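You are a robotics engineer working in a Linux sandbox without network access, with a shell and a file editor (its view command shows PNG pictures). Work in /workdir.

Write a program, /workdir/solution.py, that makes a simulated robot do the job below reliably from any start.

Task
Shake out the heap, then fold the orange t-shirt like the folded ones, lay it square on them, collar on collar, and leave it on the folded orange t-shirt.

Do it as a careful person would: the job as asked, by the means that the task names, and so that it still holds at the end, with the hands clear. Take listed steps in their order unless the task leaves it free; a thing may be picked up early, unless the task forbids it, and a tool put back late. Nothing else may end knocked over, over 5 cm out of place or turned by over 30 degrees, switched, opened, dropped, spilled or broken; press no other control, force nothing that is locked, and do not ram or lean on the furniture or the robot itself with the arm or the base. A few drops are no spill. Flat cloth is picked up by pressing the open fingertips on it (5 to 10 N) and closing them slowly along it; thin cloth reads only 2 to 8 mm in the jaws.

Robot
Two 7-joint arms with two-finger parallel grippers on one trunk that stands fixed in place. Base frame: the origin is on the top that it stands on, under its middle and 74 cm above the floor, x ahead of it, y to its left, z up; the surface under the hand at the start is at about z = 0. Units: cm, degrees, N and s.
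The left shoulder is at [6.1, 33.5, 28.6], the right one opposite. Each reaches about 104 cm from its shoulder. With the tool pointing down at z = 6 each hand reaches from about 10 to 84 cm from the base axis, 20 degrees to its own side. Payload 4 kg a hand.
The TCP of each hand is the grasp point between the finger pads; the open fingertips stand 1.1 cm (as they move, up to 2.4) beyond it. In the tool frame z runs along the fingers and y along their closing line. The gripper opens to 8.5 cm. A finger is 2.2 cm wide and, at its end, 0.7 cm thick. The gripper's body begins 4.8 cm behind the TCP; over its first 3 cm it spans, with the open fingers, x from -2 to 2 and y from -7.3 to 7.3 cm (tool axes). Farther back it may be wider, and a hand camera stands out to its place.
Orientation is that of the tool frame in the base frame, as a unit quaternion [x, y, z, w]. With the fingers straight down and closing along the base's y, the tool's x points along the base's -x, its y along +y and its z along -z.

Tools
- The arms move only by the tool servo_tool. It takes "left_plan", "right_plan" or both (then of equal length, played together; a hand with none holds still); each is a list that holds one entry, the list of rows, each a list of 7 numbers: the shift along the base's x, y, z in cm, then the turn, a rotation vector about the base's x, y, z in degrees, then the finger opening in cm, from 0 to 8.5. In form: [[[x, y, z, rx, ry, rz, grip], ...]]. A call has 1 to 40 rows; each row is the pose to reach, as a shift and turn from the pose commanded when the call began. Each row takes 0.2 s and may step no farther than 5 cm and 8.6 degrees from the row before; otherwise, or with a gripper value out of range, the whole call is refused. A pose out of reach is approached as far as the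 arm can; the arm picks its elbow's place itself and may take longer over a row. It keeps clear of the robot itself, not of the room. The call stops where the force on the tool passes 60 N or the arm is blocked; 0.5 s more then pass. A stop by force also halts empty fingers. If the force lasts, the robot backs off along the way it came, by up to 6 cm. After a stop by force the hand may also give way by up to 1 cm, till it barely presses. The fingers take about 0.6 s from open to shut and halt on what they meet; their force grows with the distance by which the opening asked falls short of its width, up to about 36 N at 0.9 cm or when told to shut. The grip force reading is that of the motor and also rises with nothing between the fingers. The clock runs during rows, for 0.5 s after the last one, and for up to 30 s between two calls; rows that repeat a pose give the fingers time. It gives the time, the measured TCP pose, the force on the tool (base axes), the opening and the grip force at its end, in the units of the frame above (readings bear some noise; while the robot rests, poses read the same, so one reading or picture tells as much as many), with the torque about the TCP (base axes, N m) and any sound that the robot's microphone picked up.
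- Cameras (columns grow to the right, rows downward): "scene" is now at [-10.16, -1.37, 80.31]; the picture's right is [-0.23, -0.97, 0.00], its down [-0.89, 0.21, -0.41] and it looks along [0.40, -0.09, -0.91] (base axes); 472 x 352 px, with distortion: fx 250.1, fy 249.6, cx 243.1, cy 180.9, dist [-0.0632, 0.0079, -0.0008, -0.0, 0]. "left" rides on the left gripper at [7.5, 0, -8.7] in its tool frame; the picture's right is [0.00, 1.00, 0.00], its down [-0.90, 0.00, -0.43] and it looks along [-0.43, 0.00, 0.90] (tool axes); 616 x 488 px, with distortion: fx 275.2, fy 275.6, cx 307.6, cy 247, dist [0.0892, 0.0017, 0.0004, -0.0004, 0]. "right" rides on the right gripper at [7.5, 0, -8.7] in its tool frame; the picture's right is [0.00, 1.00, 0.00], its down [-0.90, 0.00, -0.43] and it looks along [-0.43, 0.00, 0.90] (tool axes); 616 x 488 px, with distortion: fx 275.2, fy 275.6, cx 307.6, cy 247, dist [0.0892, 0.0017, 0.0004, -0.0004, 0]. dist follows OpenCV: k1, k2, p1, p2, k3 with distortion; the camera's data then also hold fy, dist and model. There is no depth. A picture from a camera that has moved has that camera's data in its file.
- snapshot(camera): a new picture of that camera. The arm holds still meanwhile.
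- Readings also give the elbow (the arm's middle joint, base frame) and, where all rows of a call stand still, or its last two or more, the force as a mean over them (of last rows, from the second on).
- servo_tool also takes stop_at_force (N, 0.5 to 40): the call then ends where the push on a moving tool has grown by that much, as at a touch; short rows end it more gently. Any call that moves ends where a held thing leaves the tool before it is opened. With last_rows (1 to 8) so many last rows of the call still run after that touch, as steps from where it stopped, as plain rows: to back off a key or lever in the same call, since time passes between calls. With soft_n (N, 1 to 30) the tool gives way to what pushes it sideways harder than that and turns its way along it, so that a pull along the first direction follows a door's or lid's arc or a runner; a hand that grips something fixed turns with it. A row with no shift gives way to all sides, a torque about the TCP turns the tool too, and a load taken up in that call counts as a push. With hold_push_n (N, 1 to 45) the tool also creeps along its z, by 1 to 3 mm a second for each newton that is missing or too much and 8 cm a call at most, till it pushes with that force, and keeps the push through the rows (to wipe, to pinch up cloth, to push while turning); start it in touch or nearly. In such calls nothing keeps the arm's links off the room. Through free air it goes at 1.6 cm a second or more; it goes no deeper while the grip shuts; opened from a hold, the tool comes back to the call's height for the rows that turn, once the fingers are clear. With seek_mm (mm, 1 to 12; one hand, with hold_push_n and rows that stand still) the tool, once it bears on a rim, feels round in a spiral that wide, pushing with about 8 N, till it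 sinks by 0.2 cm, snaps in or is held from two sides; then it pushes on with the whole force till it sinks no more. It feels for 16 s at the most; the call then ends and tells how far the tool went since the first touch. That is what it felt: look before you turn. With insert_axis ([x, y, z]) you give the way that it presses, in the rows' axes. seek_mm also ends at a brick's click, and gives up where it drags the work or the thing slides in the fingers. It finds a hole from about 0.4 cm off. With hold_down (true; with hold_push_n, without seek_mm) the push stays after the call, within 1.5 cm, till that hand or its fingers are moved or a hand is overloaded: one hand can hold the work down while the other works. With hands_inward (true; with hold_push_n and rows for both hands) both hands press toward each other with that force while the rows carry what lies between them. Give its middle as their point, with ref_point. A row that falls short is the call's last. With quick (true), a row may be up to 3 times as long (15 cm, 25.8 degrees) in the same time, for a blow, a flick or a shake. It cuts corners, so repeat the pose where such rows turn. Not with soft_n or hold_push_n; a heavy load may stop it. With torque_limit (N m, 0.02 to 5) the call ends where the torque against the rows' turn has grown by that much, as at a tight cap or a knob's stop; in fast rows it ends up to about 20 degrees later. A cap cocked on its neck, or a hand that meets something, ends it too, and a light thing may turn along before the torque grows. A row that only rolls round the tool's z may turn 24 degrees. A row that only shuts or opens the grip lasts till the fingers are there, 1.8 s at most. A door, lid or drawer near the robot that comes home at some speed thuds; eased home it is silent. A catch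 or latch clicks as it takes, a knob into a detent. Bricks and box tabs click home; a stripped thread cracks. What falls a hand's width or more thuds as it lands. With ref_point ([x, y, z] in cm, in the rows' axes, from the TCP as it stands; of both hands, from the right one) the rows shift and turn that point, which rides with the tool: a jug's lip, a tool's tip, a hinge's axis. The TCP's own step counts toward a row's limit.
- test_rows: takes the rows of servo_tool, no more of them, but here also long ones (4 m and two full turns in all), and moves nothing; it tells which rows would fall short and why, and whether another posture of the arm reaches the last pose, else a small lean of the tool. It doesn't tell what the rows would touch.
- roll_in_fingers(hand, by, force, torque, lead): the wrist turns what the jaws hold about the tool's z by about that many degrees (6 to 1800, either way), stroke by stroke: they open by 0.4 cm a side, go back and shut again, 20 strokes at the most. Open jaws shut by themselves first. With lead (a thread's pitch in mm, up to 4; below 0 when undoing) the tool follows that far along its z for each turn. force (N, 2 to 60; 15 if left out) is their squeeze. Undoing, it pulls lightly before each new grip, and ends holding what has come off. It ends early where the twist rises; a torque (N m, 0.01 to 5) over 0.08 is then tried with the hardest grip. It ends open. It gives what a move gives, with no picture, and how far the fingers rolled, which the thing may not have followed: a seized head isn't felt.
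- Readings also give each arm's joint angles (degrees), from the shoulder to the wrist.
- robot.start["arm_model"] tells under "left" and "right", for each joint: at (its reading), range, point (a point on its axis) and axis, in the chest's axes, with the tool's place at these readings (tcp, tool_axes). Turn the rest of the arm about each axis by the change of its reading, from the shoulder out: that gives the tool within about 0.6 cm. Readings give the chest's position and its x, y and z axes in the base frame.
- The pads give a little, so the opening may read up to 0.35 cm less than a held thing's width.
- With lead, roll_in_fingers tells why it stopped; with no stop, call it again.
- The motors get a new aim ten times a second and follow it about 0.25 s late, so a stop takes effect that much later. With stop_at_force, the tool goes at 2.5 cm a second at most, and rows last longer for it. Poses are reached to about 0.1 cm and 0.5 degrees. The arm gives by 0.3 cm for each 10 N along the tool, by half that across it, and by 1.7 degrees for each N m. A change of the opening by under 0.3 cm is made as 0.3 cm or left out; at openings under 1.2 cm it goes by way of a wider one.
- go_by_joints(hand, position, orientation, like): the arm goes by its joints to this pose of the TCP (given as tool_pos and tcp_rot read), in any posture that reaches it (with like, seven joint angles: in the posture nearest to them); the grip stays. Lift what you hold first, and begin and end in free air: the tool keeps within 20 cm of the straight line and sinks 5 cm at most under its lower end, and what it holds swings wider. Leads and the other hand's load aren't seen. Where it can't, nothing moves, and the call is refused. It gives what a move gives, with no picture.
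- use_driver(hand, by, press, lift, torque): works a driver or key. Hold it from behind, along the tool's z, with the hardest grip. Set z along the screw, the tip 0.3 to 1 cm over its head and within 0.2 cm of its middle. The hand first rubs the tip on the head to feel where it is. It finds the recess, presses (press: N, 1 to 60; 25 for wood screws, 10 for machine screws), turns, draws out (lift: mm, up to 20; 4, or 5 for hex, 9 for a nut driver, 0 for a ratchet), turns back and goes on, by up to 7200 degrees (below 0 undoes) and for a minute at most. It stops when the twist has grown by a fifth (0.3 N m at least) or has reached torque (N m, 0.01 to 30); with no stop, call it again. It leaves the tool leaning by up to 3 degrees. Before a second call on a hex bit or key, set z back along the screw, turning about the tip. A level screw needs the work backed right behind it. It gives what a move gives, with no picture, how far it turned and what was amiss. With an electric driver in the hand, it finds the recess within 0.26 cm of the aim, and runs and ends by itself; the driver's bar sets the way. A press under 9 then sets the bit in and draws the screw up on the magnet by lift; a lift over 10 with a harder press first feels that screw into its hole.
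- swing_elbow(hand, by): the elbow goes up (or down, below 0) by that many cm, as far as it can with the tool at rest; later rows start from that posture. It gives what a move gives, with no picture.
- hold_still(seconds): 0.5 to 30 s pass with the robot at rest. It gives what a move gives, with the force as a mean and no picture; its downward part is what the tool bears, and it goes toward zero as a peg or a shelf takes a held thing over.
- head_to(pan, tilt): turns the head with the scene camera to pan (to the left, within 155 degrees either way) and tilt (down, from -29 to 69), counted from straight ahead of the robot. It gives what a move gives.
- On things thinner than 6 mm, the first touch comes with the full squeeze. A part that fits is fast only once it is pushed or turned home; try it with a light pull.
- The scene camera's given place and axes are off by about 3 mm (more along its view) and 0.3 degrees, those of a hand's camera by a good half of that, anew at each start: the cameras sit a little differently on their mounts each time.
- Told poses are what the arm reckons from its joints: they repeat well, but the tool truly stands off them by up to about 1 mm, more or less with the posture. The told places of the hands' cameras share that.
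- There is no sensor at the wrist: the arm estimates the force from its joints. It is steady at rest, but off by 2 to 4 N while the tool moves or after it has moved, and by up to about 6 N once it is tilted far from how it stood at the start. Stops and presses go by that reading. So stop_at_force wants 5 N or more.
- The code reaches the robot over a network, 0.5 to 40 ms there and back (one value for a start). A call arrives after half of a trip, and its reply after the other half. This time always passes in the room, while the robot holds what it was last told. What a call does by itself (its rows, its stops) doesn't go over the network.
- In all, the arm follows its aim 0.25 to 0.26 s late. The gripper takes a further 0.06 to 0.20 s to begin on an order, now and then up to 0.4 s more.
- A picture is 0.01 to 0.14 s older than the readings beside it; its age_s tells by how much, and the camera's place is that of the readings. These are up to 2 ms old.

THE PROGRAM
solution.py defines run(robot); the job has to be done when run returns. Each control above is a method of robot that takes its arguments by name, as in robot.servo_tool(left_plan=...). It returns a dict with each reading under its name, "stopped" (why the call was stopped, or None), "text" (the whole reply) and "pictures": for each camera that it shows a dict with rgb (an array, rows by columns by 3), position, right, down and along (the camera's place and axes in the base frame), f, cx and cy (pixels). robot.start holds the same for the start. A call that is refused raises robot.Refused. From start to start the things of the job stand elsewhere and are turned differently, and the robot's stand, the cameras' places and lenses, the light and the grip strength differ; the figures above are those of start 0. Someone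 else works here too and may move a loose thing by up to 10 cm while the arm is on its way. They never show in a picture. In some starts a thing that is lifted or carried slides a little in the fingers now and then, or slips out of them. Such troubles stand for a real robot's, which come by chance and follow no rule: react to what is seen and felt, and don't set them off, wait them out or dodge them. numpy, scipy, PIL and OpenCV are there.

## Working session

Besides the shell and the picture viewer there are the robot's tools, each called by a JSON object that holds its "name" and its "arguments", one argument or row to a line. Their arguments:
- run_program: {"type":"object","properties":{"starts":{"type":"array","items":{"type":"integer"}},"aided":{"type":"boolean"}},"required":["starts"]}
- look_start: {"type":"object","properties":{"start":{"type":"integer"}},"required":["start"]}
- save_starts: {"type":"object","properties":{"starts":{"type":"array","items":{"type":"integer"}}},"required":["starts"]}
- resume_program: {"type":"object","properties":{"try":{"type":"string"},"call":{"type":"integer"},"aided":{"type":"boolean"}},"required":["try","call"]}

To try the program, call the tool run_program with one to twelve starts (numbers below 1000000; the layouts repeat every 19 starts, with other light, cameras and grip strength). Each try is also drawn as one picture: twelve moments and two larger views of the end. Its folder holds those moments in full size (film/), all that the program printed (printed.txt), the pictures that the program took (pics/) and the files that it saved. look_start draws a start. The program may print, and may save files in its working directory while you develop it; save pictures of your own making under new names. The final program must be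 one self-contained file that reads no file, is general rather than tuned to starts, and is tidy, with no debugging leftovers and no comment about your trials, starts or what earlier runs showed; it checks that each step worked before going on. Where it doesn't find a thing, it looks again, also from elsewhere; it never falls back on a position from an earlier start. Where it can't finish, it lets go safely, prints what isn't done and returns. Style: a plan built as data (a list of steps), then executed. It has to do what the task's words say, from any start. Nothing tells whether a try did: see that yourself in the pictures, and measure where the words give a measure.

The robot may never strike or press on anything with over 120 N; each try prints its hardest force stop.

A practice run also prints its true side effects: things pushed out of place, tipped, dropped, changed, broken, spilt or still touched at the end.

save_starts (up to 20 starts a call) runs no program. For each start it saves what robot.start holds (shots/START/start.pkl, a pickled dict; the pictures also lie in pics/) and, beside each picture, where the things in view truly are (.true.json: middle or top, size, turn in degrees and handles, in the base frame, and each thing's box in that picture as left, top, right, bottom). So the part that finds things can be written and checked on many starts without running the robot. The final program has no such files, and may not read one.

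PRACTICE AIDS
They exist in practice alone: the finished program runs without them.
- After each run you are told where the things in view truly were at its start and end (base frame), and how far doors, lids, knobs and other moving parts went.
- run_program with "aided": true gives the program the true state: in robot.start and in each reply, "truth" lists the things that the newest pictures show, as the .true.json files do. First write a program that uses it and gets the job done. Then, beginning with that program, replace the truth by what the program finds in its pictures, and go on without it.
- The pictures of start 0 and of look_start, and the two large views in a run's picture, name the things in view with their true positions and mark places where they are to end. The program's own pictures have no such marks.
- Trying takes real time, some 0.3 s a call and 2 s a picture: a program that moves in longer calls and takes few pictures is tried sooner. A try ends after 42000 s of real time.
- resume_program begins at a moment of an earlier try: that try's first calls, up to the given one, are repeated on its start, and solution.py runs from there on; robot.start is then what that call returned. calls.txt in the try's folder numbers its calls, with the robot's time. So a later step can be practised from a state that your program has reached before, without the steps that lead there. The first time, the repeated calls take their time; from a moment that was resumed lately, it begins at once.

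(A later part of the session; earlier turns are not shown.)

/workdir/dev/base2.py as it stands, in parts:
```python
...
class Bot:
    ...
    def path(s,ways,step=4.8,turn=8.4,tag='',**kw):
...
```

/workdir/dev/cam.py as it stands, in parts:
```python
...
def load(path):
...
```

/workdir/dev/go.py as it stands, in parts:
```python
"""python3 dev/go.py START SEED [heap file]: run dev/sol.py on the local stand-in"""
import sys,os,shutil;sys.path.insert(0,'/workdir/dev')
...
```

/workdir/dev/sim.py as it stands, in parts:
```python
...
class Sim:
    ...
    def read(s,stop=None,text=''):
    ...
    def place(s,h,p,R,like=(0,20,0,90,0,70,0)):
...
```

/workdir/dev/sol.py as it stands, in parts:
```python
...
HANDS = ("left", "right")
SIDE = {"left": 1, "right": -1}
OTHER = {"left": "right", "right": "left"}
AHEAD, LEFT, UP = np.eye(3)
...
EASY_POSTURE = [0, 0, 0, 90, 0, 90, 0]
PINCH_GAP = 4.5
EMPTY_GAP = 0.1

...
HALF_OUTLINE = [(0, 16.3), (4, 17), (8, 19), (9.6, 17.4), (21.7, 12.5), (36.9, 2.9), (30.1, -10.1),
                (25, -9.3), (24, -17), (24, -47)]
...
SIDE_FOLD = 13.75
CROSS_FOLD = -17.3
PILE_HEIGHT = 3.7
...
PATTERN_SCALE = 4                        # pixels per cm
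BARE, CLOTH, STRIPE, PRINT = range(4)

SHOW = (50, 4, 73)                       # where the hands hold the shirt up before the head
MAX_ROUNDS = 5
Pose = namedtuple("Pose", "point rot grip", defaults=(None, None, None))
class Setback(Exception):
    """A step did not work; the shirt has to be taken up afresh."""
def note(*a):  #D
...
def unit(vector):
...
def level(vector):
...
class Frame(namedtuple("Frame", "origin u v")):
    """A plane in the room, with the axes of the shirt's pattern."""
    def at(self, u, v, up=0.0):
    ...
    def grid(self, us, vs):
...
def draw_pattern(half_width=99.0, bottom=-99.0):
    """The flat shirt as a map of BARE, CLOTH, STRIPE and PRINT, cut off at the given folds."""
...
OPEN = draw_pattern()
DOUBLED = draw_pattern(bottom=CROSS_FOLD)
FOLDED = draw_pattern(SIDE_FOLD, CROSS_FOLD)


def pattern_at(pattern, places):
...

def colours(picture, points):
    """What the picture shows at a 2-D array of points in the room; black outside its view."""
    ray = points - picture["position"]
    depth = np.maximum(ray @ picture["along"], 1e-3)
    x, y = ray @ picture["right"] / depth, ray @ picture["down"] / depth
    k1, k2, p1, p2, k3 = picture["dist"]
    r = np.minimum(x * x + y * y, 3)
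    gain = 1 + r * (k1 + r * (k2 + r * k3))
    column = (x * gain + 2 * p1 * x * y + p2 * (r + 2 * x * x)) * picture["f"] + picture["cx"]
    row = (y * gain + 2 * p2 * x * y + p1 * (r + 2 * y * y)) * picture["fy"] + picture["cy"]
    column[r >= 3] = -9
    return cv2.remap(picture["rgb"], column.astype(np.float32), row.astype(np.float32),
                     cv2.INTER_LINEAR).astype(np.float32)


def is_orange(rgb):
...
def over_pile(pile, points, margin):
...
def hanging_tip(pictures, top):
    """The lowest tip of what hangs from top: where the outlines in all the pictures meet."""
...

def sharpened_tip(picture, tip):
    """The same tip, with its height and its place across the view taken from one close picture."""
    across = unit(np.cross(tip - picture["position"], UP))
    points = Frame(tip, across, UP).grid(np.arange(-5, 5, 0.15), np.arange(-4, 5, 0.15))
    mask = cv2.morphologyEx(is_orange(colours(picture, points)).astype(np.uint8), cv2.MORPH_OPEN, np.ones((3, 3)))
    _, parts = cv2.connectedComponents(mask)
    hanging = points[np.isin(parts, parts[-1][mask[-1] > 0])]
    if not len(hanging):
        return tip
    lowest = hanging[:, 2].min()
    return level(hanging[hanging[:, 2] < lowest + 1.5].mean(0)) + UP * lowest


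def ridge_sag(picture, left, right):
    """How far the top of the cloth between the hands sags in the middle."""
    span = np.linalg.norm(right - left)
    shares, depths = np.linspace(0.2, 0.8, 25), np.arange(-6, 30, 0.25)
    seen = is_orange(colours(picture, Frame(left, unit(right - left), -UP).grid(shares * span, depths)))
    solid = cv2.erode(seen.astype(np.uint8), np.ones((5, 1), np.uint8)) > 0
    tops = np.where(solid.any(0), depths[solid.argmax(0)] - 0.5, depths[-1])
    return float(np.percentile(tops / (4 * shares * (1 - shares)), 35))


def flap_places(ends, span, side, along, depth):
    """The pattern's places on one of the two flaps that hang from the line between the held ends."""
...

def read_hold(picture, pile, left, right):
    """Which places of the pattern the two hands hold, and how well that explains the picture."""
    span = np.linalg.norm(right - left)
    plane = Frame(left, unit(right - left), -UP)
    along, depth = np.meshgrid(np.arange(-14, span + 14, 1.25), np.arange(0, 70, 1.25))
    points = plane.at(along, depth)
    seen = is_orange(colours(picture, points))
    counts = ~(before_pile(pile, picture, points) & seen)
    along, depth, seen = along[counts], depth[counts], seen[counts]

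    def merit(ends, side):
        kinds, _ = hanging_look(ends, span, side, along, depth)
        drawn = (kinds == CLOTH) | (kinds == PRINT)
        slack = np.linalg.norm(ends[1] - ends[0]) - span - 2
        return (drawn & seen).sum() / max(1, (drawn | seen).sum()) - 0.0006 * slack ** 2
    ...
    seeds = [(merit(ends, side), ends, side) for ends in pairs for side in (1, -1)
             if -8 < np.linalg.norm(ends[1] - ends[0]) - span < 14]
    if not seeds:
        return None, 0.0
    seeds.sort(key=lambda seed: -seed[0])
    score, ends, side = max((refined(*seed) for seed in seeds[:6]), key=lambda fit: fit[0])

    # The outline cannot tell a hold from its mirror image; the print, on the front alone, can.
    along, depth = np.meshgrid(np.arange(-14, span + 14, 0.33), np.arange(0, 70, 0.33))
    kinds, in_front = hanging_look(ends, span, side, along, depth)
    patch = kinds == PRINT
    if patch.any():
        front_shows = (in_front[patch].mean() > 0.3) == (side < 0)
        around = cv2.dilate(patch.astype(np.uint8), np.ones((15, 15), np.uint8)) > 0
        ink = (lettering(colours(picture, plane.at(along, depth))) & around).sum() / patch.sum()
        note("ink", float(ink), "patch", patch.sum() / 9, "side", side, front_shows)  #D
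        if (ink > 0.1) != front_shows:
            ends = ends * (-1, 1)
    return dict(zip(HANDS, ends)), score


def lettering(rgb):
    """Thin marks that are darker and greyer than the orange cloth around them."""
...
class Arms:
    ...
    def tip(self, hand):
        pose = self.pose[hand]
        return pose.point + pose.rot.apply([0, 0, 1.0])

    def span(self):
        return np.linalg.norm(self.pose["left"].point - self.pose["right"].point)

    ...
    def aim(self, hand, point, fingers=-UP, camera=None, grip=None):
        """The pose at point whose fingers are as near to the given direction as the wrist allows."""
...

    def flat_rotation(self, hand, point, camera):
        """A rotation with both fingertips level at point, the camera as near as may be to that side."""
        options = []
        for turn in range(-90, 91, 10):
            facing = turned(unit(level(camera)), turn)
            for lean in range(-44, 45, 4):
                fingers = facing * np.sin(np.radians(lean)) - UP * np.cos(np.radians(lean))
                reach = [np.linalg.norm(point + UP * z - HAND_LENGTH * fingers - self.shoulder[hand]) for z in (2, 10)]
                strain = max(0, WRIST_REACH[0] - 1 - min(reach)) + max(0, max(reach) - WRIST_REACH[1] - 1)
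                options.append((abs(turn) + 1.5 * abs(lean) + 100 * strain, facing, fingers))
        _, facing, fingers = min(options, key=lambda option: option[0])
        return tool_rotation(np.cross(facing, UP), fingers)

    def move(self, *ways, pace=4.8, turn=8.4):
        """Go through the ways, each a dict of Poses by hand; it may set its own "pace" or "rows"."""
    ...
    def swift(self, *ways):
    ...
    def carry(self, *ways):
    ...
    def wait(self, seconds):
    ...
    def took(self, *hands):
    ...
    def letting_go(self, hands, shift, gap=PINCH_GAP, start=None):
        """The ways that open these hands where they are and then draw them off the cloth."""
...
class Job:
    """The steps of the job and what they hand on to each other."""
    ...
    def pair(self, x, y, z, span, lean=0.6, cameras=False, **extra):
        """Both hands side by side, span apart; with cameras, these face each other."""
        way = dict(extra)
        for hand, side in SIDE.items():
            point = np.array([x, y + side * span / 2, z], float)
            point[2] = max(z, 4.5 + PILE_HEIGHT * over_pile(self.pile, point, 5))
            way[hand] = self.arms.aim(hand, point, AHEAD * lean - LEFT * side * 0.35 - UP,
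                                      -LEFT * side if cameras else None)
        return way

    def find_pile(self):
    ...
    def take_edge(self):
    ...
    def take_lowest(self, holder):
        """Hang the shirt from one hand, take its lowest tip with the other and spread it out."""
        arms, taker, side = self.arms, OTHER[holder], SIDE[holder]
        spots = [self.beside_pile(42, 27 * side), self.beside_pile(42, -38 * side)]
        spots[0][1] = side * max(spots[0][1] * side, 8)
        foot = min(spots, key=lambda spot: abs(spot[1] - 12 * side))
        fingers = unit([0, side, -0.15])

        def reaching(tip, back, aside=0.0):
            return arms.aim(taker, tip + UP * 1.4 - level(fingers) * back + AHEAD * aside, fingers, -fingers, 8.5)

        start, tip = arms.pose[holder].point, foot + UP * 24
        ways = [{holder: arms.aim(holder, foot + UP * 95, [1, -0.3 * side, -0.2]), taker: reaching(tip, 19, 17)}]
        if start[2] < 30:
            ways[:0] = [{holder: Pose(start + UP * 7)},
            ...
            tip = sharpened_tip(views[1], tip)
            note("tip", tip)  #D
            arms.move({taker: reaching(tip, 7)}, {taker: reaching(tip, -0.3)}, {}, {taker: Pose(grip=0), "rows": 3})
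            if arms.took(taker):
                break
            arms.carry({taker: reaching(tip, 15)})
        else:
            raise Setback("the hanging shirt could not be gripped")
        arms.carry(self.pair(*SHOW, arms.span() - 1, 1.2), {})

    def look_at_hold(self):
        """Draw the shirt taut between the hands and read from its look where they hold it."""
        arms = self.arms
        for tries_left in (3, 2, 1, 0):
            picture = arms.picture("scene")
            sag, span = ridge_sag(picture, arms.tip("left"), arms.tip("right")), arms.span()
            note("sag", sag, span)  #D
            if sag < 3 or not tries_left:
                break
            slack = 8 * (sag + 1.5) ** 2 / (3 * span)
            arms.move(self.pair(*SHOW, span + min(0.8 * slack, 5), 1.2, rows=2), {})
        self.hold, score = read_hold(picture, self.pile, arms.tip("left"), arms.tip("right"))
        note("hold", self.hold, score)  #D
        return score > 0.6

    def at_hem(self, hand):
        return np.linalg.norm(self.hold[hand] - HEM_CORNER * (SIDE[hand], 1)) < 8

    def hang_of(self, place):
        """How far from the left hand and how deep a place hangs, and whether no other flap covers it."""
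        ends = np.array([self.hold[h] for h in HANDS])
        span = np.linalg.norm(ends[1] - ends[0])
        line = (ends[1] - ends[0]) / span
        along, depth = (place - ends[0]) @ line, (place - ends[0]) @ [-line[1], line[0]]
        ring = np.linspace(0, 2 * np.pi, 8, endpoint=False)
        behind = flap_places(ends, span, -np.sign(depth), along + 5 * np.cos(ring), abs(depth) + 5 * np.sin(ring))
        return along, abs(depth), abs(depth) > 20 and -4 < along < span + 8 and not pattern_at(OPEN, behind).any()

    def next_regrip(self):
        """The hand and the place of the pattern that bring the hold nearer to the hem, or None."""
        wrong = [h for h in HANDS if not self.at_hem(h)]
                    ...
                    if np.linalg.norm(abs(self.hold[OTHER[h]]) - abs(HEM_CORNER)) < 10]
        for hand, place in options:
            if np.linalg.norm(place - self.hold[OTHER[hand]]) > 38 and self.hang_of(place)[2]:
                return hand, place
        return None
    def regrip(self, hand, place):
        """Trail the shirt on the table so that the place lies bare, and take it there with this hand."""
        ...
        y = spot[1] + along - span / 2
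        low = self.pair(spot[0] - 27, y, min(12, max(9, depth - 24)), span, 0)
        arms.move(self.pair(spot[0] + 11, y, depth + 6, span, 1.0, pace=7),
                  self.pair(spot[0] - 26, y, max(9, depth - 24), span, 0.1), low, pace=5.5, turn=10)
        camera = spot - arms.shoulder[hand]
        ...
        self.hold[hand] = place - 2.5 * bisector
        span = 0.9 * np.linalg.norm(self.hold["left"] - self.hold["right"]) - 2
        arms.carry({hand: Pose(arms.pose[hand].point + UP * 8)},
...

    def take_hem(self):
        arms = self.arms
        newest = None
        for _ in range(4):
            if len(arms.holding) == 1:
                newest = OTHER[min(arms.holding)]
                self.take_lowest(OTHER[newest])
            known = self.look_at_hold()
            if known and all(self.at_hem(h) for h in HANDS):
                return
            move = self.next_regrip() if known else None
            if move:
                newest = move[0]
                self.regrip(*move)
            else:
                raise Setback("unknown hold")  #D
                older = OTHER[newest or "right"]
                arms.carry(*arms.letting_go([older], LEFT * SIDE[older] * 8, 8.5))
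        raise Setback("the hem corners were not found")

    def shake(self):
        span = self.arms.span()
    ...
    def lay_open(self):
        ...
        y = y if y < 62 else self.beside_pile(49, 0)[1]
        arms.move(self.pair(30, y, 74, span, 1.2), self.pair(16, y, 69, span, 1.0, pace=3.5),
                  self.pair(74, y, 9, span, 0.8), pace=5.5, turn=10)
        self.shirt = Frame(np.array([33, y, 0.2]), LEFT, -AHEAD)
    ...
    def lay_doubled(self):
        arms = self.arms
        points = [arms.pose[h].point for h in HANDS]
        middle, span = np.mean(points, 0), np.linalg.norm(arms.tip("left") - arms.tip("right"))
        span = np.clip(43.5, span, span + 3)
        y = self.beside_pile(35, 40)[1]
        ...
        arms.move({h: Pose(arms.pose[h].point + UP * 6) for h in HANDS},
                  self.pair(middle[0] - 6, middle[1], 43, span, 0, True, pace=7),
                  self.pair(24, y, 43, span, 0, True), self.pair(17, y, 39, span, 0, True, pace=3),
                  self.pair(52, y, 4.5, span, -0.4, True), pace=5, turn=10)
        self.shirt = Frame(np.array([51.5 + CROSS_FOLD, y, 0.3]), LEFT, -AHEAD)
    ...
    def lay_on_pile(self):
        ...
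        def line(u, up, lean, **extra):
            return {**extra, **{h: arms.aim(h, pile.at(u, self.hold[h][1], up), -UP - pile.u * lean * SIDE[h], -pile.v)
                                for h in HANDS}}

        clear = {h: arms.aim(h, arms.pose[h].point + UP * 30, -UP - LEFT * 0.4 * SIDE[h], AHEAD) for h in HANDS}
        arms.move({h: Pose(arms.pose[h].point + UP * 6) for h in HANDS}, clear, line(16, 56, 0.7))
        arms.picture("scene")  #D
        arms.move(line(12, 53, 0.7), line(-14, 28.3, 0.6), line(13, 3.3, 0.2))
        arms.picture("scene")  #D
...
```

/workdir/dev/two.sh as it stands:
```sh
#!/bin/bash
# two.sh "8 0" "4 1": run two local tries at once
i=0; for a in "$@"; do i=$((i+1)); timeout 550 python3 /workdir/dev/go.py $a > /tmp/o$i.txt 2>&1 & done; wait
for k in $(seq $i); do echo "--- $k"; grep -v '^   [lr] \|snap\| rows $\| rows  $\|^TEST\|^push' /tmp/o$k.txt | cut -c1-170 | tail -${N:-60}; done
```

View /workdir/pics/a.png

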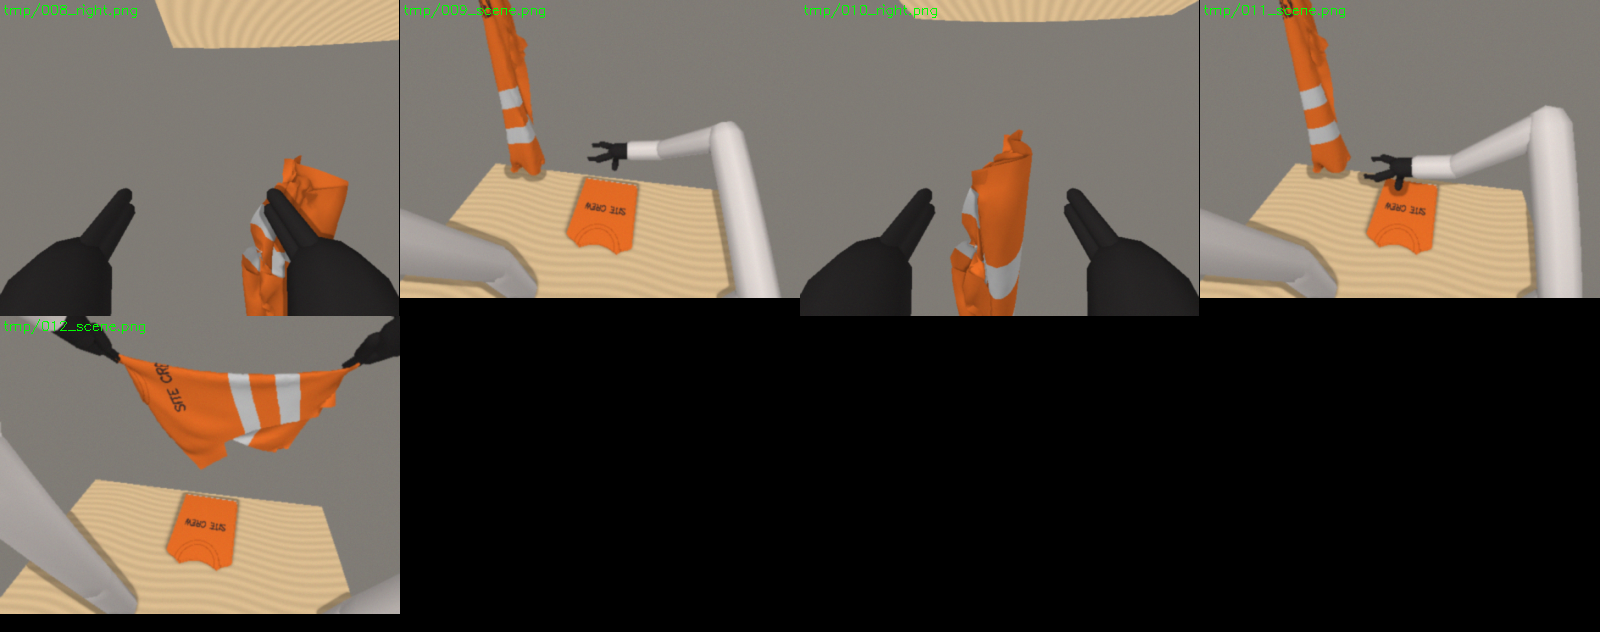

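```bash
cd /workdir; nproc; python3 - <<'E'
s=open('dev/sol.py').read()
a=s.index("def sharpened_tip(");b=s.index("def ridge_sag(")
s=s[:a]+'''def sharpened_tip(pictures, tip):
    """Where the rays to the cloth's lowest point cross, in close pictures taken level with the tip."""
    normal, moment = 0.002 * np.eye(3), 0.002 * tip
    for picture in pictures:
        across = unit(np.cross(tip - picture["position"], UP))
        points = Frame(tip, across, UP).grid(np.arange(-10, 10, 0.15), np.arange(-4, 6, 0.15))
        mask = cv2.morphologyEx(is_orange(colours(picture, points)).astype(np.uint8), cv2.MORPH_OPEN, np.ones((3, 3)))
        _, parts = cv2.connectedComponents(mask)
        hanging = points[np.isin(parts, parts[-1][mask[-1] > 0])]
        if len(hanging):
            lowest = hanging[hanging[:, 2].argmin()]
            end = hanging[np.linalg.norm((hanging - lowest) * (1, 1, 2.5), axis=1) < 3]
            ray = unit(level(end.mean(0)) + UP * lowest[2] - picture["position"])
            off_ray = np.eye(3) - np.outer(ray, ray)
            normal, moment = normal + off_ray, moment + off_ray @ picture["position"]
    return np.linalg.solve(normal, moment)


'''+s[b:]
a=s.index("        fingers = unit([0, side, -0.15])");b=s.index("        arms.carry(self.pair(*SHOW, arms.span() - 1")
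s=s[:a]+'''        toward = LEFT * side

        def viewing(tip, back, aside=0.0):
            return arms.aim(taker, tip + UP * 6 - toward * back + AHEAD * aside, toward - 0.15 * UP, -toward, 8.5)

        def reaching(tip, back):
            fingers = unit(toward + UP * np.clip((tip[2] - 17) / 28, -0.15, 0.4))
            return arms.aim(taker, tip + UP * 1.4 - fingers * back, fingers, toward * (1 if fingers[2] > 0 else -1), 8.5)

        start, tip = arms.pose[holder].point, foot + UP * (28 if arms.pose[holder].point[2] < 30 else 22)
        ways = [{holder: arms.aim(holder, foot + UP * 95, [1, -0.3 * side, -0.2]), taker: viewing(tip, 19, 17)}]
        if start[2] < 30:
            ways[:0] = [{holder: Pose(start + UP * 7)},
                        {holder: arms.aim(holder, foot + UP * 36, [0.3, 0, -1]), taker: viewing(tip + UP * 5, 32, 17)}]
        arms.carry(*ways)
        for attempt in range(5):
            if attempt:
                arms.carry({taker: viewing(foot + UP * tip[2], 19, 17)})
            arms.wait(0.8)
            aslant = arms.picture(taker)
            guess, tip = tip, hanging_tip([aslant, arms.picture("scene")], arms.tip(holder))
            note("tip", tip)  #D
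            if tip is None or abs(tip[2] - guess[2]) > 4:
                tip = foot + UP * min(guess[2] + 15, 60) if tip is None else tip
                continue
            arms.swift({taker: viewing(level(tip + foot) / 2 + UP * tip[2], 16)})
            close = [aslant, arms.picture(taker)]
            guess, tip = tip, hanging_tip(close + [arms.picture("scene")], arms.tip(holder))
            note("tip", tip)  #D
            if tip is None:
                tip = guess
                continue
            tip = sharpened_tip(close, tip)
            note("tip", tip)  #D
            arms.move({taker: reaching(tip, 11)}, {taker: reaching(tip, -0.3)}, {}, {taker: Pose(grip=0), "rows": 3})
            if arms.took(taker):
                break
            arms.carry({taker: reaching(tip, 15)})
        else:
            raise Setback("the hanging shirt could not be gripped")
'''+s[b:]
# camera stays underneath: jaws given directly
s=s.replace("toward * (1 if fingers[2] > 0 else -1), 8.5)","-toward, 8.5)")
s=s.replace('''            if sag < 3 or not tries_left:
                break
            slack = 8 * (sag + 1.5) ** 2 / (3 * span)
            arms.move(self.pair(*SHOW, span + min(0.8 * slack, 5), 1.2, rows=2), {})
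        self.hold, score = read_hold(picture, self.pile, arms.tip("left"), arms.tip("right"))''','''            if sag < 4.5 or not tries_left:
                break
            slack = 8 * sag ** 2 / (3 * span)
            arms.move(self.pair(*SHOW, span + np.clip(slack - 0.4, 0.8, 5), 1.2, rows=2), {})
        self.hold, score = read_hold(picture, self.pile, arms.tip("left"), arms.tip("right"), sag)''')
s=s.replace("def read_hold(picture, pile, left, right):","def read_hold(picture, pile, left, right, sag):")
s=s.replace('''    along, depth = np.meshgrid(np.arange(-14, span + 14, 1.25), np.arange(0, 70, 1.25))
    points = plane.at(along, depth)
''','''
    def hanging(step):
        along, depth = np.meshgrid(np.arange(-14, span + 14, step), np.arange(0, 70, step))
        droop = sag * np.maximum(0, 4 * along / span * (1 - along / span)) * np.maximum(0, 1 - depth / 35)
        return along, depth, plane.at(along, depth + droop)

    along, depth, points = hanging(1.25)
''')
s=s.replace('''    along, depth = np.meshgrid(np.arange(-14, span + 14, 0.33), np.arange(0, 70, 0.33))
''','''    along, depth, points = hanging(0.33)
''').replace("lettering(colours(picture, plane.at(along, depth)))","lettering(colours(picture, points))")
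open('dev/sol.py','w').write(s)
E
cat > dev/b1.py <<'E'
"""benchmark: first pinch and lowest grab"""
import sys,io,contextlib;sys.path.insert(0,'/workdir/dev')
from sim import *
import sol
for a in sys.argv[1:]:
    st,seed=map(int,a.split(':'));s=Sim(st,seed);j=sol.Job(s);f=io.StringIO()
    with contextlib.redirect_stdout(f):
        try:j.find_pile();j.take_edge();j.take_lowest('left');j.look_at_hold()
        except sol.Setback as e:print('SETBACK',e)
    L=f.getvalue().split('\n');T=[l for l in L if l.startswith('[') and ' T ' in l]
    print(a,[l for l in L if l[:3] in('tip','sag','hol','SET')][2:],T[-3].split(' T ')[1][:50],*[n[:120] for n in s.notes],sep='\n   ',flush=True)
E
(python3 dev/b1.py 4:1 8:0 3:2 1:3 0:8 > /tmp/b1.txt 2>&1 & python3 dev/b1.py 5:4 7:5 11:6 16:7 13:9 > /tmp/b2.txt 2>&1; wait); cat /tmp/b1.txt /tmp/b2.txt
```

```text
2
4:1
   ['tip [40.07, 40.0, 28.88]', 'sag 4.22 63.77', "hold {'left': array([ 9.75, 17.75]), 'right': array([-15.  , -46.25])} 0.76"]
   [[43.3, 36.0, 34.5], [42.3, 42.7, 30.0], [43.6, 30
   23.5 left grips 11 at [(8, 12), (8, 16), (12, 12), (12, 16), (16, 16)]
   32.5 right grips 6 at [(-20, -44), (-16, -48), (-12, -48), (-12, -44)]
8:0
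   ['tip [41.77, 11.59, 26.63]', 'sag 6.53 65.99', 'sag 5.26 67.31', 'sag 4.47 68.11', "hold {'left': array([20., 14.]), 'right': array([-24.75, -45.5 ])} 0.7"]
   [[53.1, -10.2, 44.8], [51.1, -30.1, 72.2], [50.1, 
   24.3 left grips 13 at [(8, 12), (8, 16), (12, 12), (12, 16), (16, 12), (16, 16)]
   33.4 right grips 4 at [(-24, -48), (-24, -44), (-16, -48)]
3:2
   ['tip [37.16, 9.07, 27.45]', 'sag 5.15 65.23', 'sag 4.2 66.03', "hold {'left': array([16.5, 17. ]), 'right': array([-18.75, -45.5 ])} 0.81"]
   [[45.7, 2.8, 32.7], [36.7, 6.6, 26.7], [46.9, 12.2
   25.1 left grips 12 at [(8, 12), (8, 16), (12, 12), (12, 16), (16, 16)]
   34.2 right grips 3 at [(-24, -44), (-20, -44)]
1:3
   ['tip [42.21, 47.28, 25.99]', 'sag 4.55 66.7', 'sag 3.72 67.5', "hold {'left': array([15.  , 16.25]), 'right': array([-22.5, -47. ])} 0.85"]
   [[42.7, 40.7, 35.2], [42.8, 46.2, 25.8], [41.3, 36
   24.1 left grips 12 at [(8, 12), (8, 16), (12, 12), (12, 16), (16, 16)]
   33.2 right grips 7 at [(-24, -48), (-24, -44), (-20, -48), (-20, -44)]
0:8
   ['tip [44.47, 11.78, 28.52]', 'sag 6.05 64.14', 'sag 4.99 65.27', 'sag 4.46 66.07', "hold {'left': array([12.  , 16.25]), 'right': array([-10.5, -50. ])} 0.82"]
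   [[51.5, -12.0, 44.6], [48.3, -26.4, 60.1], [51.4, 
   24.4 left grips 10 at [(8, 12), (8, 16), (12, 12), (12, 16)]
   33.4 right grips 2 at [(-12, -48), (-8, -48)]
5:4
   ['tip [43.51, 10.99, 27.2]', 'sag 6.46 65.4', 'sag 4.82 66.7', 'sag 3.87 67.5', "hold {'left': array([17.75, 15.5 ]), 'right': array([-22.5, -45.5])} 0.86"]
   [[50.4, -5.8, 36.2], [49.4, -29.8, 72.6], [50.5, 7
   23.4 left grips 13 at [(8, 12), (8, 16), (12, 12), (12, 16), (16, 12), (16, 16)]
   32.4 right grips 3 at [(-24, -44)]
7:5
   ['tip [44.9, 35.33, 27.82]', 'sag 6.51 64.79', 'sag 4.89 66.14', 'sag 4.07 66.94', "hold {'left': array([ 9. , 18.5]), 'right': array([-12. , -48.5])} 0.76"]
   [[49.8, -14.8, 50.1], [52.8, -26.3, 68.3], [50.2, 
   23.8 left grips 9 at [(8, 12), (8, 16), (12, 16)]
   32.8 right grips 3 at [(-20, -44), (-8, -48), (-4, -48)]
11:6
   ['tip [38.05, 7.3, 27.75]', 'sag 4.44 64.87', "hold {'left': array([11.75, 17.  ]), 'right': array([-19.5 , -47.75])} 0.74"]
   [[43.4, 4.7, 35.4], [37.7, 9.4, 26.5], [44.9, 4.4,
   23.1 left grips 14 at [(8, 12), (8, 16), (12, 12), (12, 16), (16, 12), (16, 16)]
   32.2 right grips 8 at [(-20, -48), (-20, -44), (-16, -48), (-12, -48)]
16:7
   ['tip [41.0, 25.72, 27.03]', 'sag 5.33 65.64', 'sag 4.48 66.44', "hold {'left': array([12., 17.]), 'right': array([-21. , -48.5])} 0.84"]
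   [[44.5, 29.8, 35.5], [40.8, 26.9, 26.2], [44.7, 27
   25.2 left grips 10 at [(8, 12), (8, 16), (12, 12), (12, 16)]
   34.2 right grips 5 at [(-20, -48), (-20, -44), (-16, -48)]
13:9
   ['tip [36.48, 24.9, 26.78]', 'sag 4.63 65.96', 'sag 3.84 66.76', "hold {'left': array([ 9., 17.]), 'right': array([-21.75, -47.  ])} 0.82"]
   [[45.2, 25.0, 32.1], [35.7, 25.5, 26.1], [46.3, 22
   23.1 left grips 12 at [(8, 12), (8, 16), (12, 12), (12, 16), (16, 16)]
   32.2 right grips 8 at [(-24, -48), (-24, -44), (-20, -48), (-20, -44), (-16, -48)]
```

```bash
cd /workdir; python3 - <<'E'
s=open('dev/sol.py').read()
s=s.replace('''FOLDED = draw_pattern(SIDE_FOLD, CROSS_FOLD)
''','''FOLDED = draw_pattern(SIDE_FOLD, CROSS_FOLD)
CLEARANCE = cv2.distanceTransform((OPEN == BARE).astype(np.uint8), cv2.DIST_L2, 5) / PATTERN_SCALE
''')
s=s.replace('''        ring = np.linspace(0, 2 * np.pi, 8, endpoint=False)
        behind = flap_places(ends, span, -np.sign(depth), along + 5 * np.cos(ring), abs(depth) + 5 * np.sin(ring))
        return along, abs(depth), abs(depth) > 20 and -4 < along < span + 8 and not pattern_at(OPEN, behind).any()''','''        behind = flap_places(ends, span, -np.sign(depth), along, abs(depth))
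        return along, abs(depth), abs(depth) > 20 and -4 < along < span + 8 and pattern_at(CLEARANCE, behind) > 3''')
s=s.replace("HEM_CORNER * (SIDE[hand], 1)) < 8","HEM_CORNER * (SIDE[hand], 1)) < 8.5")
s=s.replace('''span = 0.9 * np.linalg.norm(self.hold["left"] - self.hold["right"]) - 2''','''span = (0.88 if place[1] < 0 else 0.82) * np.linalg.norm(self.hold["left"] - self.hold["right"])''')
a=s.index("    def take_hem(self):");b=s.index("    def shake(self):")
s=s[:a]+'''    def take_hem(self):
        arms = self.arms
        newest, kept = "right", None
        for _ in range(6):
            if len(arms.holding) == 1:
                newest = OTHER[min(arms.holding)]
                self.take_lowest(OTHER[newest])
            known = self.look_at_hold()
            if known and all(self.at_hem(h) for h in HANDS):
                return
            move = self.next_regrip() if known else None
            if move:
                newest, kept = move[0], None
                self.regrip(*move)
            else:
                outermost = max(HANDS, key=lambda h: hang_length(self.hold[h])) if known else newest
                kept = outermost if outermost != kept else newest
                arms.carry(*arms.letting_go([OTHER[kept]], LEFT * SIDE[kept] * -8, 8.5))
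        raise Setback("the hem corners were not found")

'''+s[b:]
s=s.replace('''def colours(picture''','''def hang_length(place):
    """How long the shirt hangs from this place."""
    return np.linalg.norm(np.array(HALF_OUTLINE) - (-abs(place[0]), place[1]), axis=1).max()


def colours(picture''',1)
s=s.replace('''        for hand, place in options:
            if np.linalg.norm(place - self.hold[OTHER[hand]]) > 38 and''','''        for hand, place in options:
            if np.linalg.norm(place - self.hold[OTHER[hand]]) > 39.5 and''')
open('dev/sol.py','w').write(s)
E
cat > /tmp/v.py <<'E'
import sys;sys.path.insert(0,'/workdir/dev')
import numpy as np,cv2,cam,sol
pile=sol.Frame(np.array([45,-28,3.7]),sol.LEFT,-sol.AHEAD)
p=cam.load('runs/009_start8/pics/041_scene.png');print(sol.read_hold(p,pile,np.array([50.7,34.9,71.4]),np.array([50.7,-27,71.4]),9.3))
p=cam.load('runs/006_start3/pics/029_scene.png');print(sol.read_hold(p,pile,np.array([48.5,39.2,54.4]),np.array([48.5,-26,54.4]),-1.8))
E
python3 /tmp/v.py; dev/two.sh "8 0" "4 1"
```

```text
ink 0.0 patch 91.22 side -1 True
({'left': array([-35.5,  -7. ]), 'right': array([ 31., -22.])}, np.float64(0.7076451003739411))
ink 0.0 patch 82.33 side 1 True
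({'left': array([-15., -41.]), 'right': array([33.5,  8. ])}, np.float64(0.8114376550050467))
--- 1
== find the pile
[0s sim 8.4] joints  
[1s sim 16.2] joints  
pile [44.88, -27.75, 3.7] 10.0 0.94
pile [45.41, -27.91, 3.7] 10.0 0.98
== take the shirt by its edge
edge [31.98, 17.47, 0.0] [30.73, 19.47, 0.0] [30.73, 20.47, 0.0]
edge [31.98, 17.47, 0.0] [30.73, 19.47, 0.0] [30.73, 20.47, 0.0]
== take it by both hem corners
tip [42.85, 9.33, 27.2]
tip [41.5, 10.41, 27.2]
tip [41.8, 11.51, 26.63]
sag 6.03 65.98
sag 4.71 67.05
sag 3.91 67.85
ink 0.11 patch 59.56 side -1 True
hold {'left': array([13.5, 18.5]), 'right': array([-23.25, -48.5 ])} 0.74
corner [42.5, 0.39, 0.0] expected [49.0, 0.14, 0.0] [0.98, -0.19, 0.0]
sag 1.55 40.13
ink 0.14 patch 79.67 side 1 True
hold {'left': array([ 27. , -45.5]), 'right': array([-23.25, -48.5 ])} 0.62
== shake it out
sag 1.31 40.13
ink 0.11 patch 76.22 side 1 True
hold {'left': array([ 27.75, -44.75]), 'right': array([-22.5 , -44.75])} 0.6
not done: shake it out the shirt does not hang open from its hem
RESULT along 6.9..21.5 (+-18.2) across 4.9..50.1 (+-13.8) top 73.2 neck 20.3,31.6,10.4 t 57 active 34
24.3 left grips 13 at [(8, 12), (8, 16), (12, 12), (12, 16), (16, 12), (16, 16)]
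33.4 right grips 4 at [(-24, -48), (-24, -44), (-16, -48)]
49.1 left grips 3 at [(20, -44), (24, -44)]
--- 2
== find the pile
[0s sim 7.4] joints  
[1s sim 14.3] joints  
pile [43.25, 8.94, 3.7] -2.8 0.93
pile [43.75, 8.91, 3.7] -2.8 0.96
== take the shirt by its edge
edge [28.13, 53.41, 0.0] [26.13, 54.91, 0.0] [25.63, 55.66, 0.0]
edge [28.13, 53.41, 0.0] [26.13, 54.91, 0.0] [25.63, 55.66, 0.0]
== take it by both hem corners
tip [41.35, 36.86, 28.6]
tip [40.41, 37.05, 29.3]
tip [40.03, 40.07, 28.89]
sag 4.64 63.78
sag 3.51 64.58
ink 0.3 patch 59.33 side -1 True
hold {'left': array([10.25, 18.5 ]), 'right': array([-15.75, -47.  ])} 0.77
corner [44.5, -16.12, 0.0] expected [49.0, -18.37, 0.0] [0.96, -0.27, 0.0]
sag 0.0 33.46
ink 0.21 patch 71.78 side 1 True
hold {'left': array([ 24. , -42.5]), 'right': array([-22.5, -45.5])} 0.73
== shake it out
sag 0.0 33.46
ink 0.19 patch 75.89 side 1 True
hold {'left': array([ 25.5, -41. ]), 'right': array([-18. , -45.5])} 0.66
== lay it open
[52s sim 58.2] 34 rows stopped in row 1 (left hand): the held thing left the tool 
not done: lay it open the shirt slipped out of the fingers
RESULT along -24.7..-5.9 (+-18.2) across 3.5..21.8 (+-13.8) top 74.7 neck -12.2,10.4,9.1 t 58 active 36
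23.5 left grips 11 at [(8, 12), (8, 16), (12, 12), (12, 16), (16, 16)]
32.5 right grips 6 at [(-20, -44), (-16, -48), (-12, -48), (-12, -44)]
47.0 left grips 6 at [(20, -44), (20, -40), (24, -44), (24, -40)]
57.7 torn out of left
```

```bash
cd /workdir; python3 dev/mont.py 4 400 $(ls /tmp/go8_0/0*.png | tail -4) $(ls /tmp/go4_1/0*.png | tail -4)
```

```text
(no output)
```

View /workdir/pics/a.png

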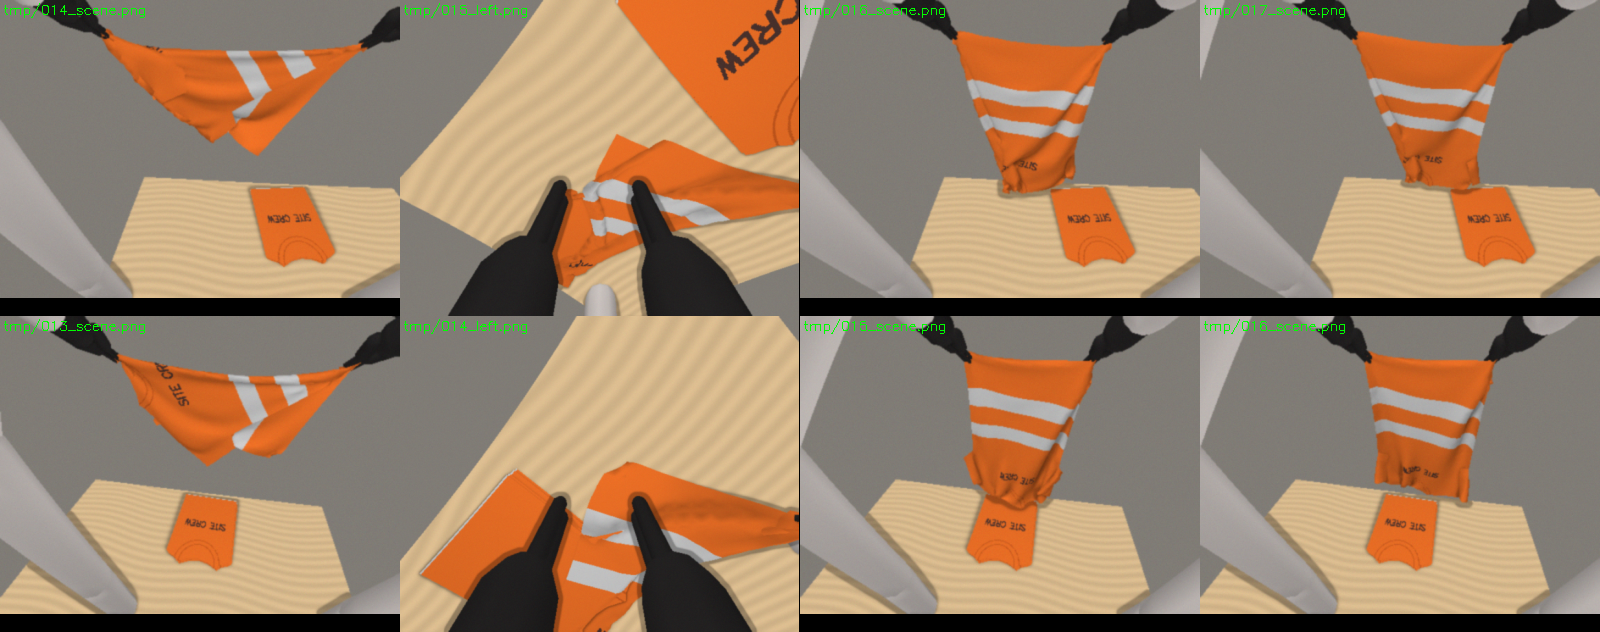

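```bash
cd /workdir; python3 - <<'E'
s=open('dev/sol.py').read()
s=s.replace('''        return pose.point + pose.rot.apply([0, 0, 1.0])
''','''        return pose.point + pose.rot.apply(UP) * GRIP_DEPTH
''')
s=s.replace('''        return np.linalg.norm(self.pose["left"].point - self.pose["right"].point)''','''        return np.linalg.norm(self.tip("left") - self.tip("right"))''')
s=s.replace('''PINCH_GAP = 4.5
''','''GRIP_DEPTH = 2.0                         # from the TCP to where held cloth leaves the fingers
PINCH_GAP = 4.5
''',1)
s=s.replace('''    def flat_rotation(self''','''    def bearing(self, hand, point, fingers, camera=None):
        """The like pose that has the held cloth at point."""
        pose = self.aim(hand, point - unit(fingers) * GRIP_DEPTH, fingers, camera)
        return pose._replace(point=point - pose.rot.apply(UP) * GRIP_DEPTH)

    def flat_rotation(self''',1)
s=s.replace('''            point[2] = max(z, 4.5 + PILE_HEIGHT * over_pile(self.pile, point, 5))
            way[hand] = self.arms.aim(hand, point, AHEAD * lean - LEFT * side * 0.35 - UP,
                                      -LEFT * side if cameras else None)''','''            point[2] = max(z, 2.5 + PILE_HEIGHT * over_pile(self.pile, point, 5))
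            way[hand] = self.arms.bearing(hand, point, AHEAD * lean - LEFT * side * 0.35 - UP,
                                          -LEFT * side if cameras else None)''')
s=s.replace("SHOW = (50, 4, 73) ","SHOW = (51, 4, 72) ")
s=s.replace("arms.carry(self.pair(*SHOW, arms.span() - 1, 1.2), {})","arms.carry(self.pair(*SHOW, arms.span() - 3.5, 1.2), {})")
s=s.replace("if sag < 4.5 or not tries_left:","if sag < 0.062 * span or not tries_left:")
s=s.replace("np.clip(slack - 0.4, 0.8, 5)","np.clip(slack - 0.4, 0.7, 5)")
s=s.replace("span = (0.88 if place[1] < 0 else 0.82) * np","span = 0.8 * np")
s=s.replace("return score > 0.6","return score > 0.55")
s=s.replace("low = self.pair(spot[0] - 27, y, min(12, max(9, depth - 24)), span, 0)","low = self.pair(spot[0] - 27, y, min(10, max(7, depth - 26)), span, 0)")
s=s.replace("self.pair(spot[0] + 11, y, depth + 6, span, 1.0, pace=7)","self.pair(spot[0] + 11, y, depth + 4, span, 1.0, pace=7)").replace("y, max(9, depth - 24), span, 0.1)","y, max(7, depth - 26), span, 0.1)")
s=s.replace('''self.pair(30, y, 74, span, 1.2), self.pair(16, y, 69, span, 1.0, pace=3.5),
                  self.pair(74, y, 9, span, 0.8)''','''self.pair(30, y, 72, span, 1.2), self.pair(16, y, 67, span, 1.0, pace=3.5),
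                  self.pair(74, y, 7, span, 0.8)''')
s=s.replace('''        points = [arms.pose[h].point for h in HANDS]
        middle, span = np.mean(points, 0), np.linalg.norm(arms.tip("left") - arms.tip("right"))
        span = np.clip(43.5, span, span + 3)''','''        middle, span = (arms.tip("left") + arms.tip("right")) / 2, arms.span() - 0.5''')
s=s.replace('''self.pair(middle[0] - 6, middle[1], 43, span, 0, True, pace=7),
                  self.pair(24, y, 43, span, 0, True), self.pair(17, y, 39, span, 0, True, pace=3),
                  self.pair(52, y, 4.5, span, -0.4, True)''','''self.pair(middle[0] - 6, middle[1], 41, span, 0, True, pace=7),
                  self.pair(24, y, 41, span, 0, True), self.pair(17, y, 37, span, 0, True, pace=3),
                  self.pair(51.5, y, 2.5, span, -0.4, True)''')
s=s.replace('''            return {**extra, **{h: arms.aim(h, pile.at(u, self.hold[h][1], up), -UP - pile.u * lean * SIDE[h], -pile.v)
                                for h in HANDS}}''','''            return {**extra, **{h: arms.bearing(h, pile.at(u, self.hold[h][1], up), -UP - pile.u * lean * SIDE[h], -pile.v)
                                for h in HANDS}}''')
s=s.replace("clear = {h: arms.aim(h, arms.pose[h].point + UP * 30,","clear = {h: arms.bearing(h, arms.tip(h) + UP * 30,")
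s=s.replace("line(16, 56, 0.7))","line(16, 54, 0.7))").replace("arms.move(line(12, 53, 0.7), line(-14, 28.3, 0.6), line(13, 3.3, 0.2))","arms.move(line(12, 51.3, 0.7), line(-14, 26.6, 0.6), line(13, 1.5, 0.2))")
open('dev/sol.py','w').write(s)
E
dev/two.sh "8 0" "4 1"
```

```text
--- 1
== find the pile
[0s sim 8.4] joints  
[1s sim 16.2] joints  
pile [44.88, -27.75, 3.7] 10.0 0.94
pile [45.41, -27.91, 3.7] 10.0 0.98
== take the shirt by its edge
edge [31.98, 17.47, 0.0] [30.73, 19.47, 0.0] [30.73, 20.47, 0.0]
edge [31.98, 17.47, 0.0] [30.73, 19.47, 0.0] [30.73, 20.47, 0.0]
== take it by both hem corners
tip [42.83, 9.53, 27.2]
tip [41.4, 10.46, 27.2]
tip [41.76, 11.63, 26.63]
sag 7.53 63.1
sag 5.24 65.1
sag 4.43 65.83
sag 3.58 66.53
ink 0.23 patch 86.89 side -1 True
hold {'left': array([20., 14.]), 'right': array([-24.  , -46.25])} 0.76
corner [45.25, 3.39, 0.0] expected [49.0, 0.14, 0.0] [0.99, -0.1, 0.0]
sag 6.3 36.99
sag 4.12 39.45
sag 3.16 40.2
sag 2.51 40.9
ink 0.32 patch 82.33 side -1 True
hold {'left': array([ 27.  , -35.75]), 'right': array([-21.75, -46.25])} 0.79
corner [56.75, 1.3, 0.0] expected [49.0, 10.3, 0.0] [0.96, 0.27, 0.0]
sag 13.12 55.42
sag 8.52 60.42
sag 6.18 63.23
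sag 5.01 64.44
ink 0.01 patch 86.56 side -1 True
hold {'left': array([-3. , 19.5]), 'right': array([-21.  , -46.25])} 0.9
[68s sim 76.7] 16 rows stopped in row 1 (left hand): the held thing left the tool 
not done: take it by both hem corners the shirt slipped out of the fingers
RESULT along 0.4..18.0 (+-18.2) across 16.5..74.5 (+-13.8) top 36.8 neck 3.7,70.6,0.9 t 77 active 54
24.3 left grips 13 at [(8, 12), (8, 16), (12, 12), (12, 16), (16, 12), (16, 16)]
33.4 right grips 5 at [(-24, -48), (-24, -44), (-20, -48), (-16, -48)]
50.1 left grips 5 at [(20, -36), (24, -40), (24, -36)]
66.3 left grips 4 at [(-4, 16)]
76.2 torn out of left
--- 2
== find the pile
[0s sim 7.4] joints  
[1s sim 14.3] joints  
pile [43.25, 8.94, 3.7] -2.8 0.93
pile [43.75, 8.91, 3.7] -2.8 0.96
== take the shirt by its edge
edge [28.13, 53.41, 0.0] [26.13, 54.91, 0.0] [25.63, 55.66, 0.0]
edge [28.13, 53.41, 0.0] [26.13, 54.91, 0.0] [25.63, 55.66, 0.0]
== take it by both hem corners
tip [41.29, 36.91, 28.6]
tip [40.5, 37.01, 29.3]
tip [40.03, 40.01, 28.89]
sag 6.57 60.79
sag 4.99 62.28
sag 3.98 62.98
sag 3.19 63.68
ink 0.3 patch 62.89 side -1 True
hold {'left': array([11.  , 17.75]), 'right': array([-15.75, -46.25])} 0.77
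corner [43.25, -11.62, 0.0] expected [49.0, -18.37, 0.0] [0.97, -0.26, 0.0]
sag 3.49 30.4
sag 2.67 31.1
sag 2.37 31.8
sag 2.0 32.5
ink 0.32 patch 77.22 side -1 True
hold {'left': array([ 26.25, -36.5 ]), 'right': array([-15. , -45.5])} 0.75
corner [57.5, 28.69, 0.0] expected [49.0, 35.69, 0.0] [0.96, 0.27, 0.0]
sag 11.06 52.8
sag 8.81 57.8
sag 6.76 60.98
sag 5.06 62.58
ink 0.0 patch 93.89 side 1 False
hold {'left': array([-7.5, 18. ]), 'right': array([-13.5, -45.5])} 0.91
tip [44.93, 37.1, 25.1]
tip [43.49, 38.21, 25.8]
tip [36.85, 43.39, 24.65]
tip [43.28, 36.14, 25.1]
tip [41.61, 37.61, 25.1]
tip [38.24, 36.26, 24.56]
sag 8.58 65.21
sag 5.01 67.82
sag 4.02 68.52
ink 0.06 patch 57.56 side 1 False
hold {'left': array([-9.75, 17.25]), 'right': array([ 20.25, -47.  ])} 0.87
corner [48.5, -20.37, 0.0] expected [49.0, -18.37, 0.0] [0.97, -0.23, 0.0]
sag 16.12 50.97
sag 12.42 55.97
sag 7.99 60.97
[105s sim 112.3] 3 rows stopped in row 1 (right hand): the held thing left the tool 
not done: take it by both hem corners the shirt slipped out of the fingers
RESULT along -0.4..12.0 (+-18.2) across 26.5..49.3 (+-13.8) top 73.4 neck 4.7,29.4,67.1 t 112 active 90
23.5 left grips 11 at [(8, 12), (8, 16), (12, 12), (12, 16), (16, 16)]
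32.5 right grips 6 at [(-20, -44), (-16, -48), (-12, -48), (-12, -44)]
49.3 left grips 6 at [(20, -36), (24, -36)]
66.4 left grips 6 at [(-8, 16), (-8, 20), (-4, 16)]
89.6 right grips 6 at [(20, -48), (20, -44), (24, -48), (24, -44)]
104.6 right grips 8 at [(-20, -48), (-20, -44), (-16, -48), (-16, -44)]
111.8 torn out of right
```

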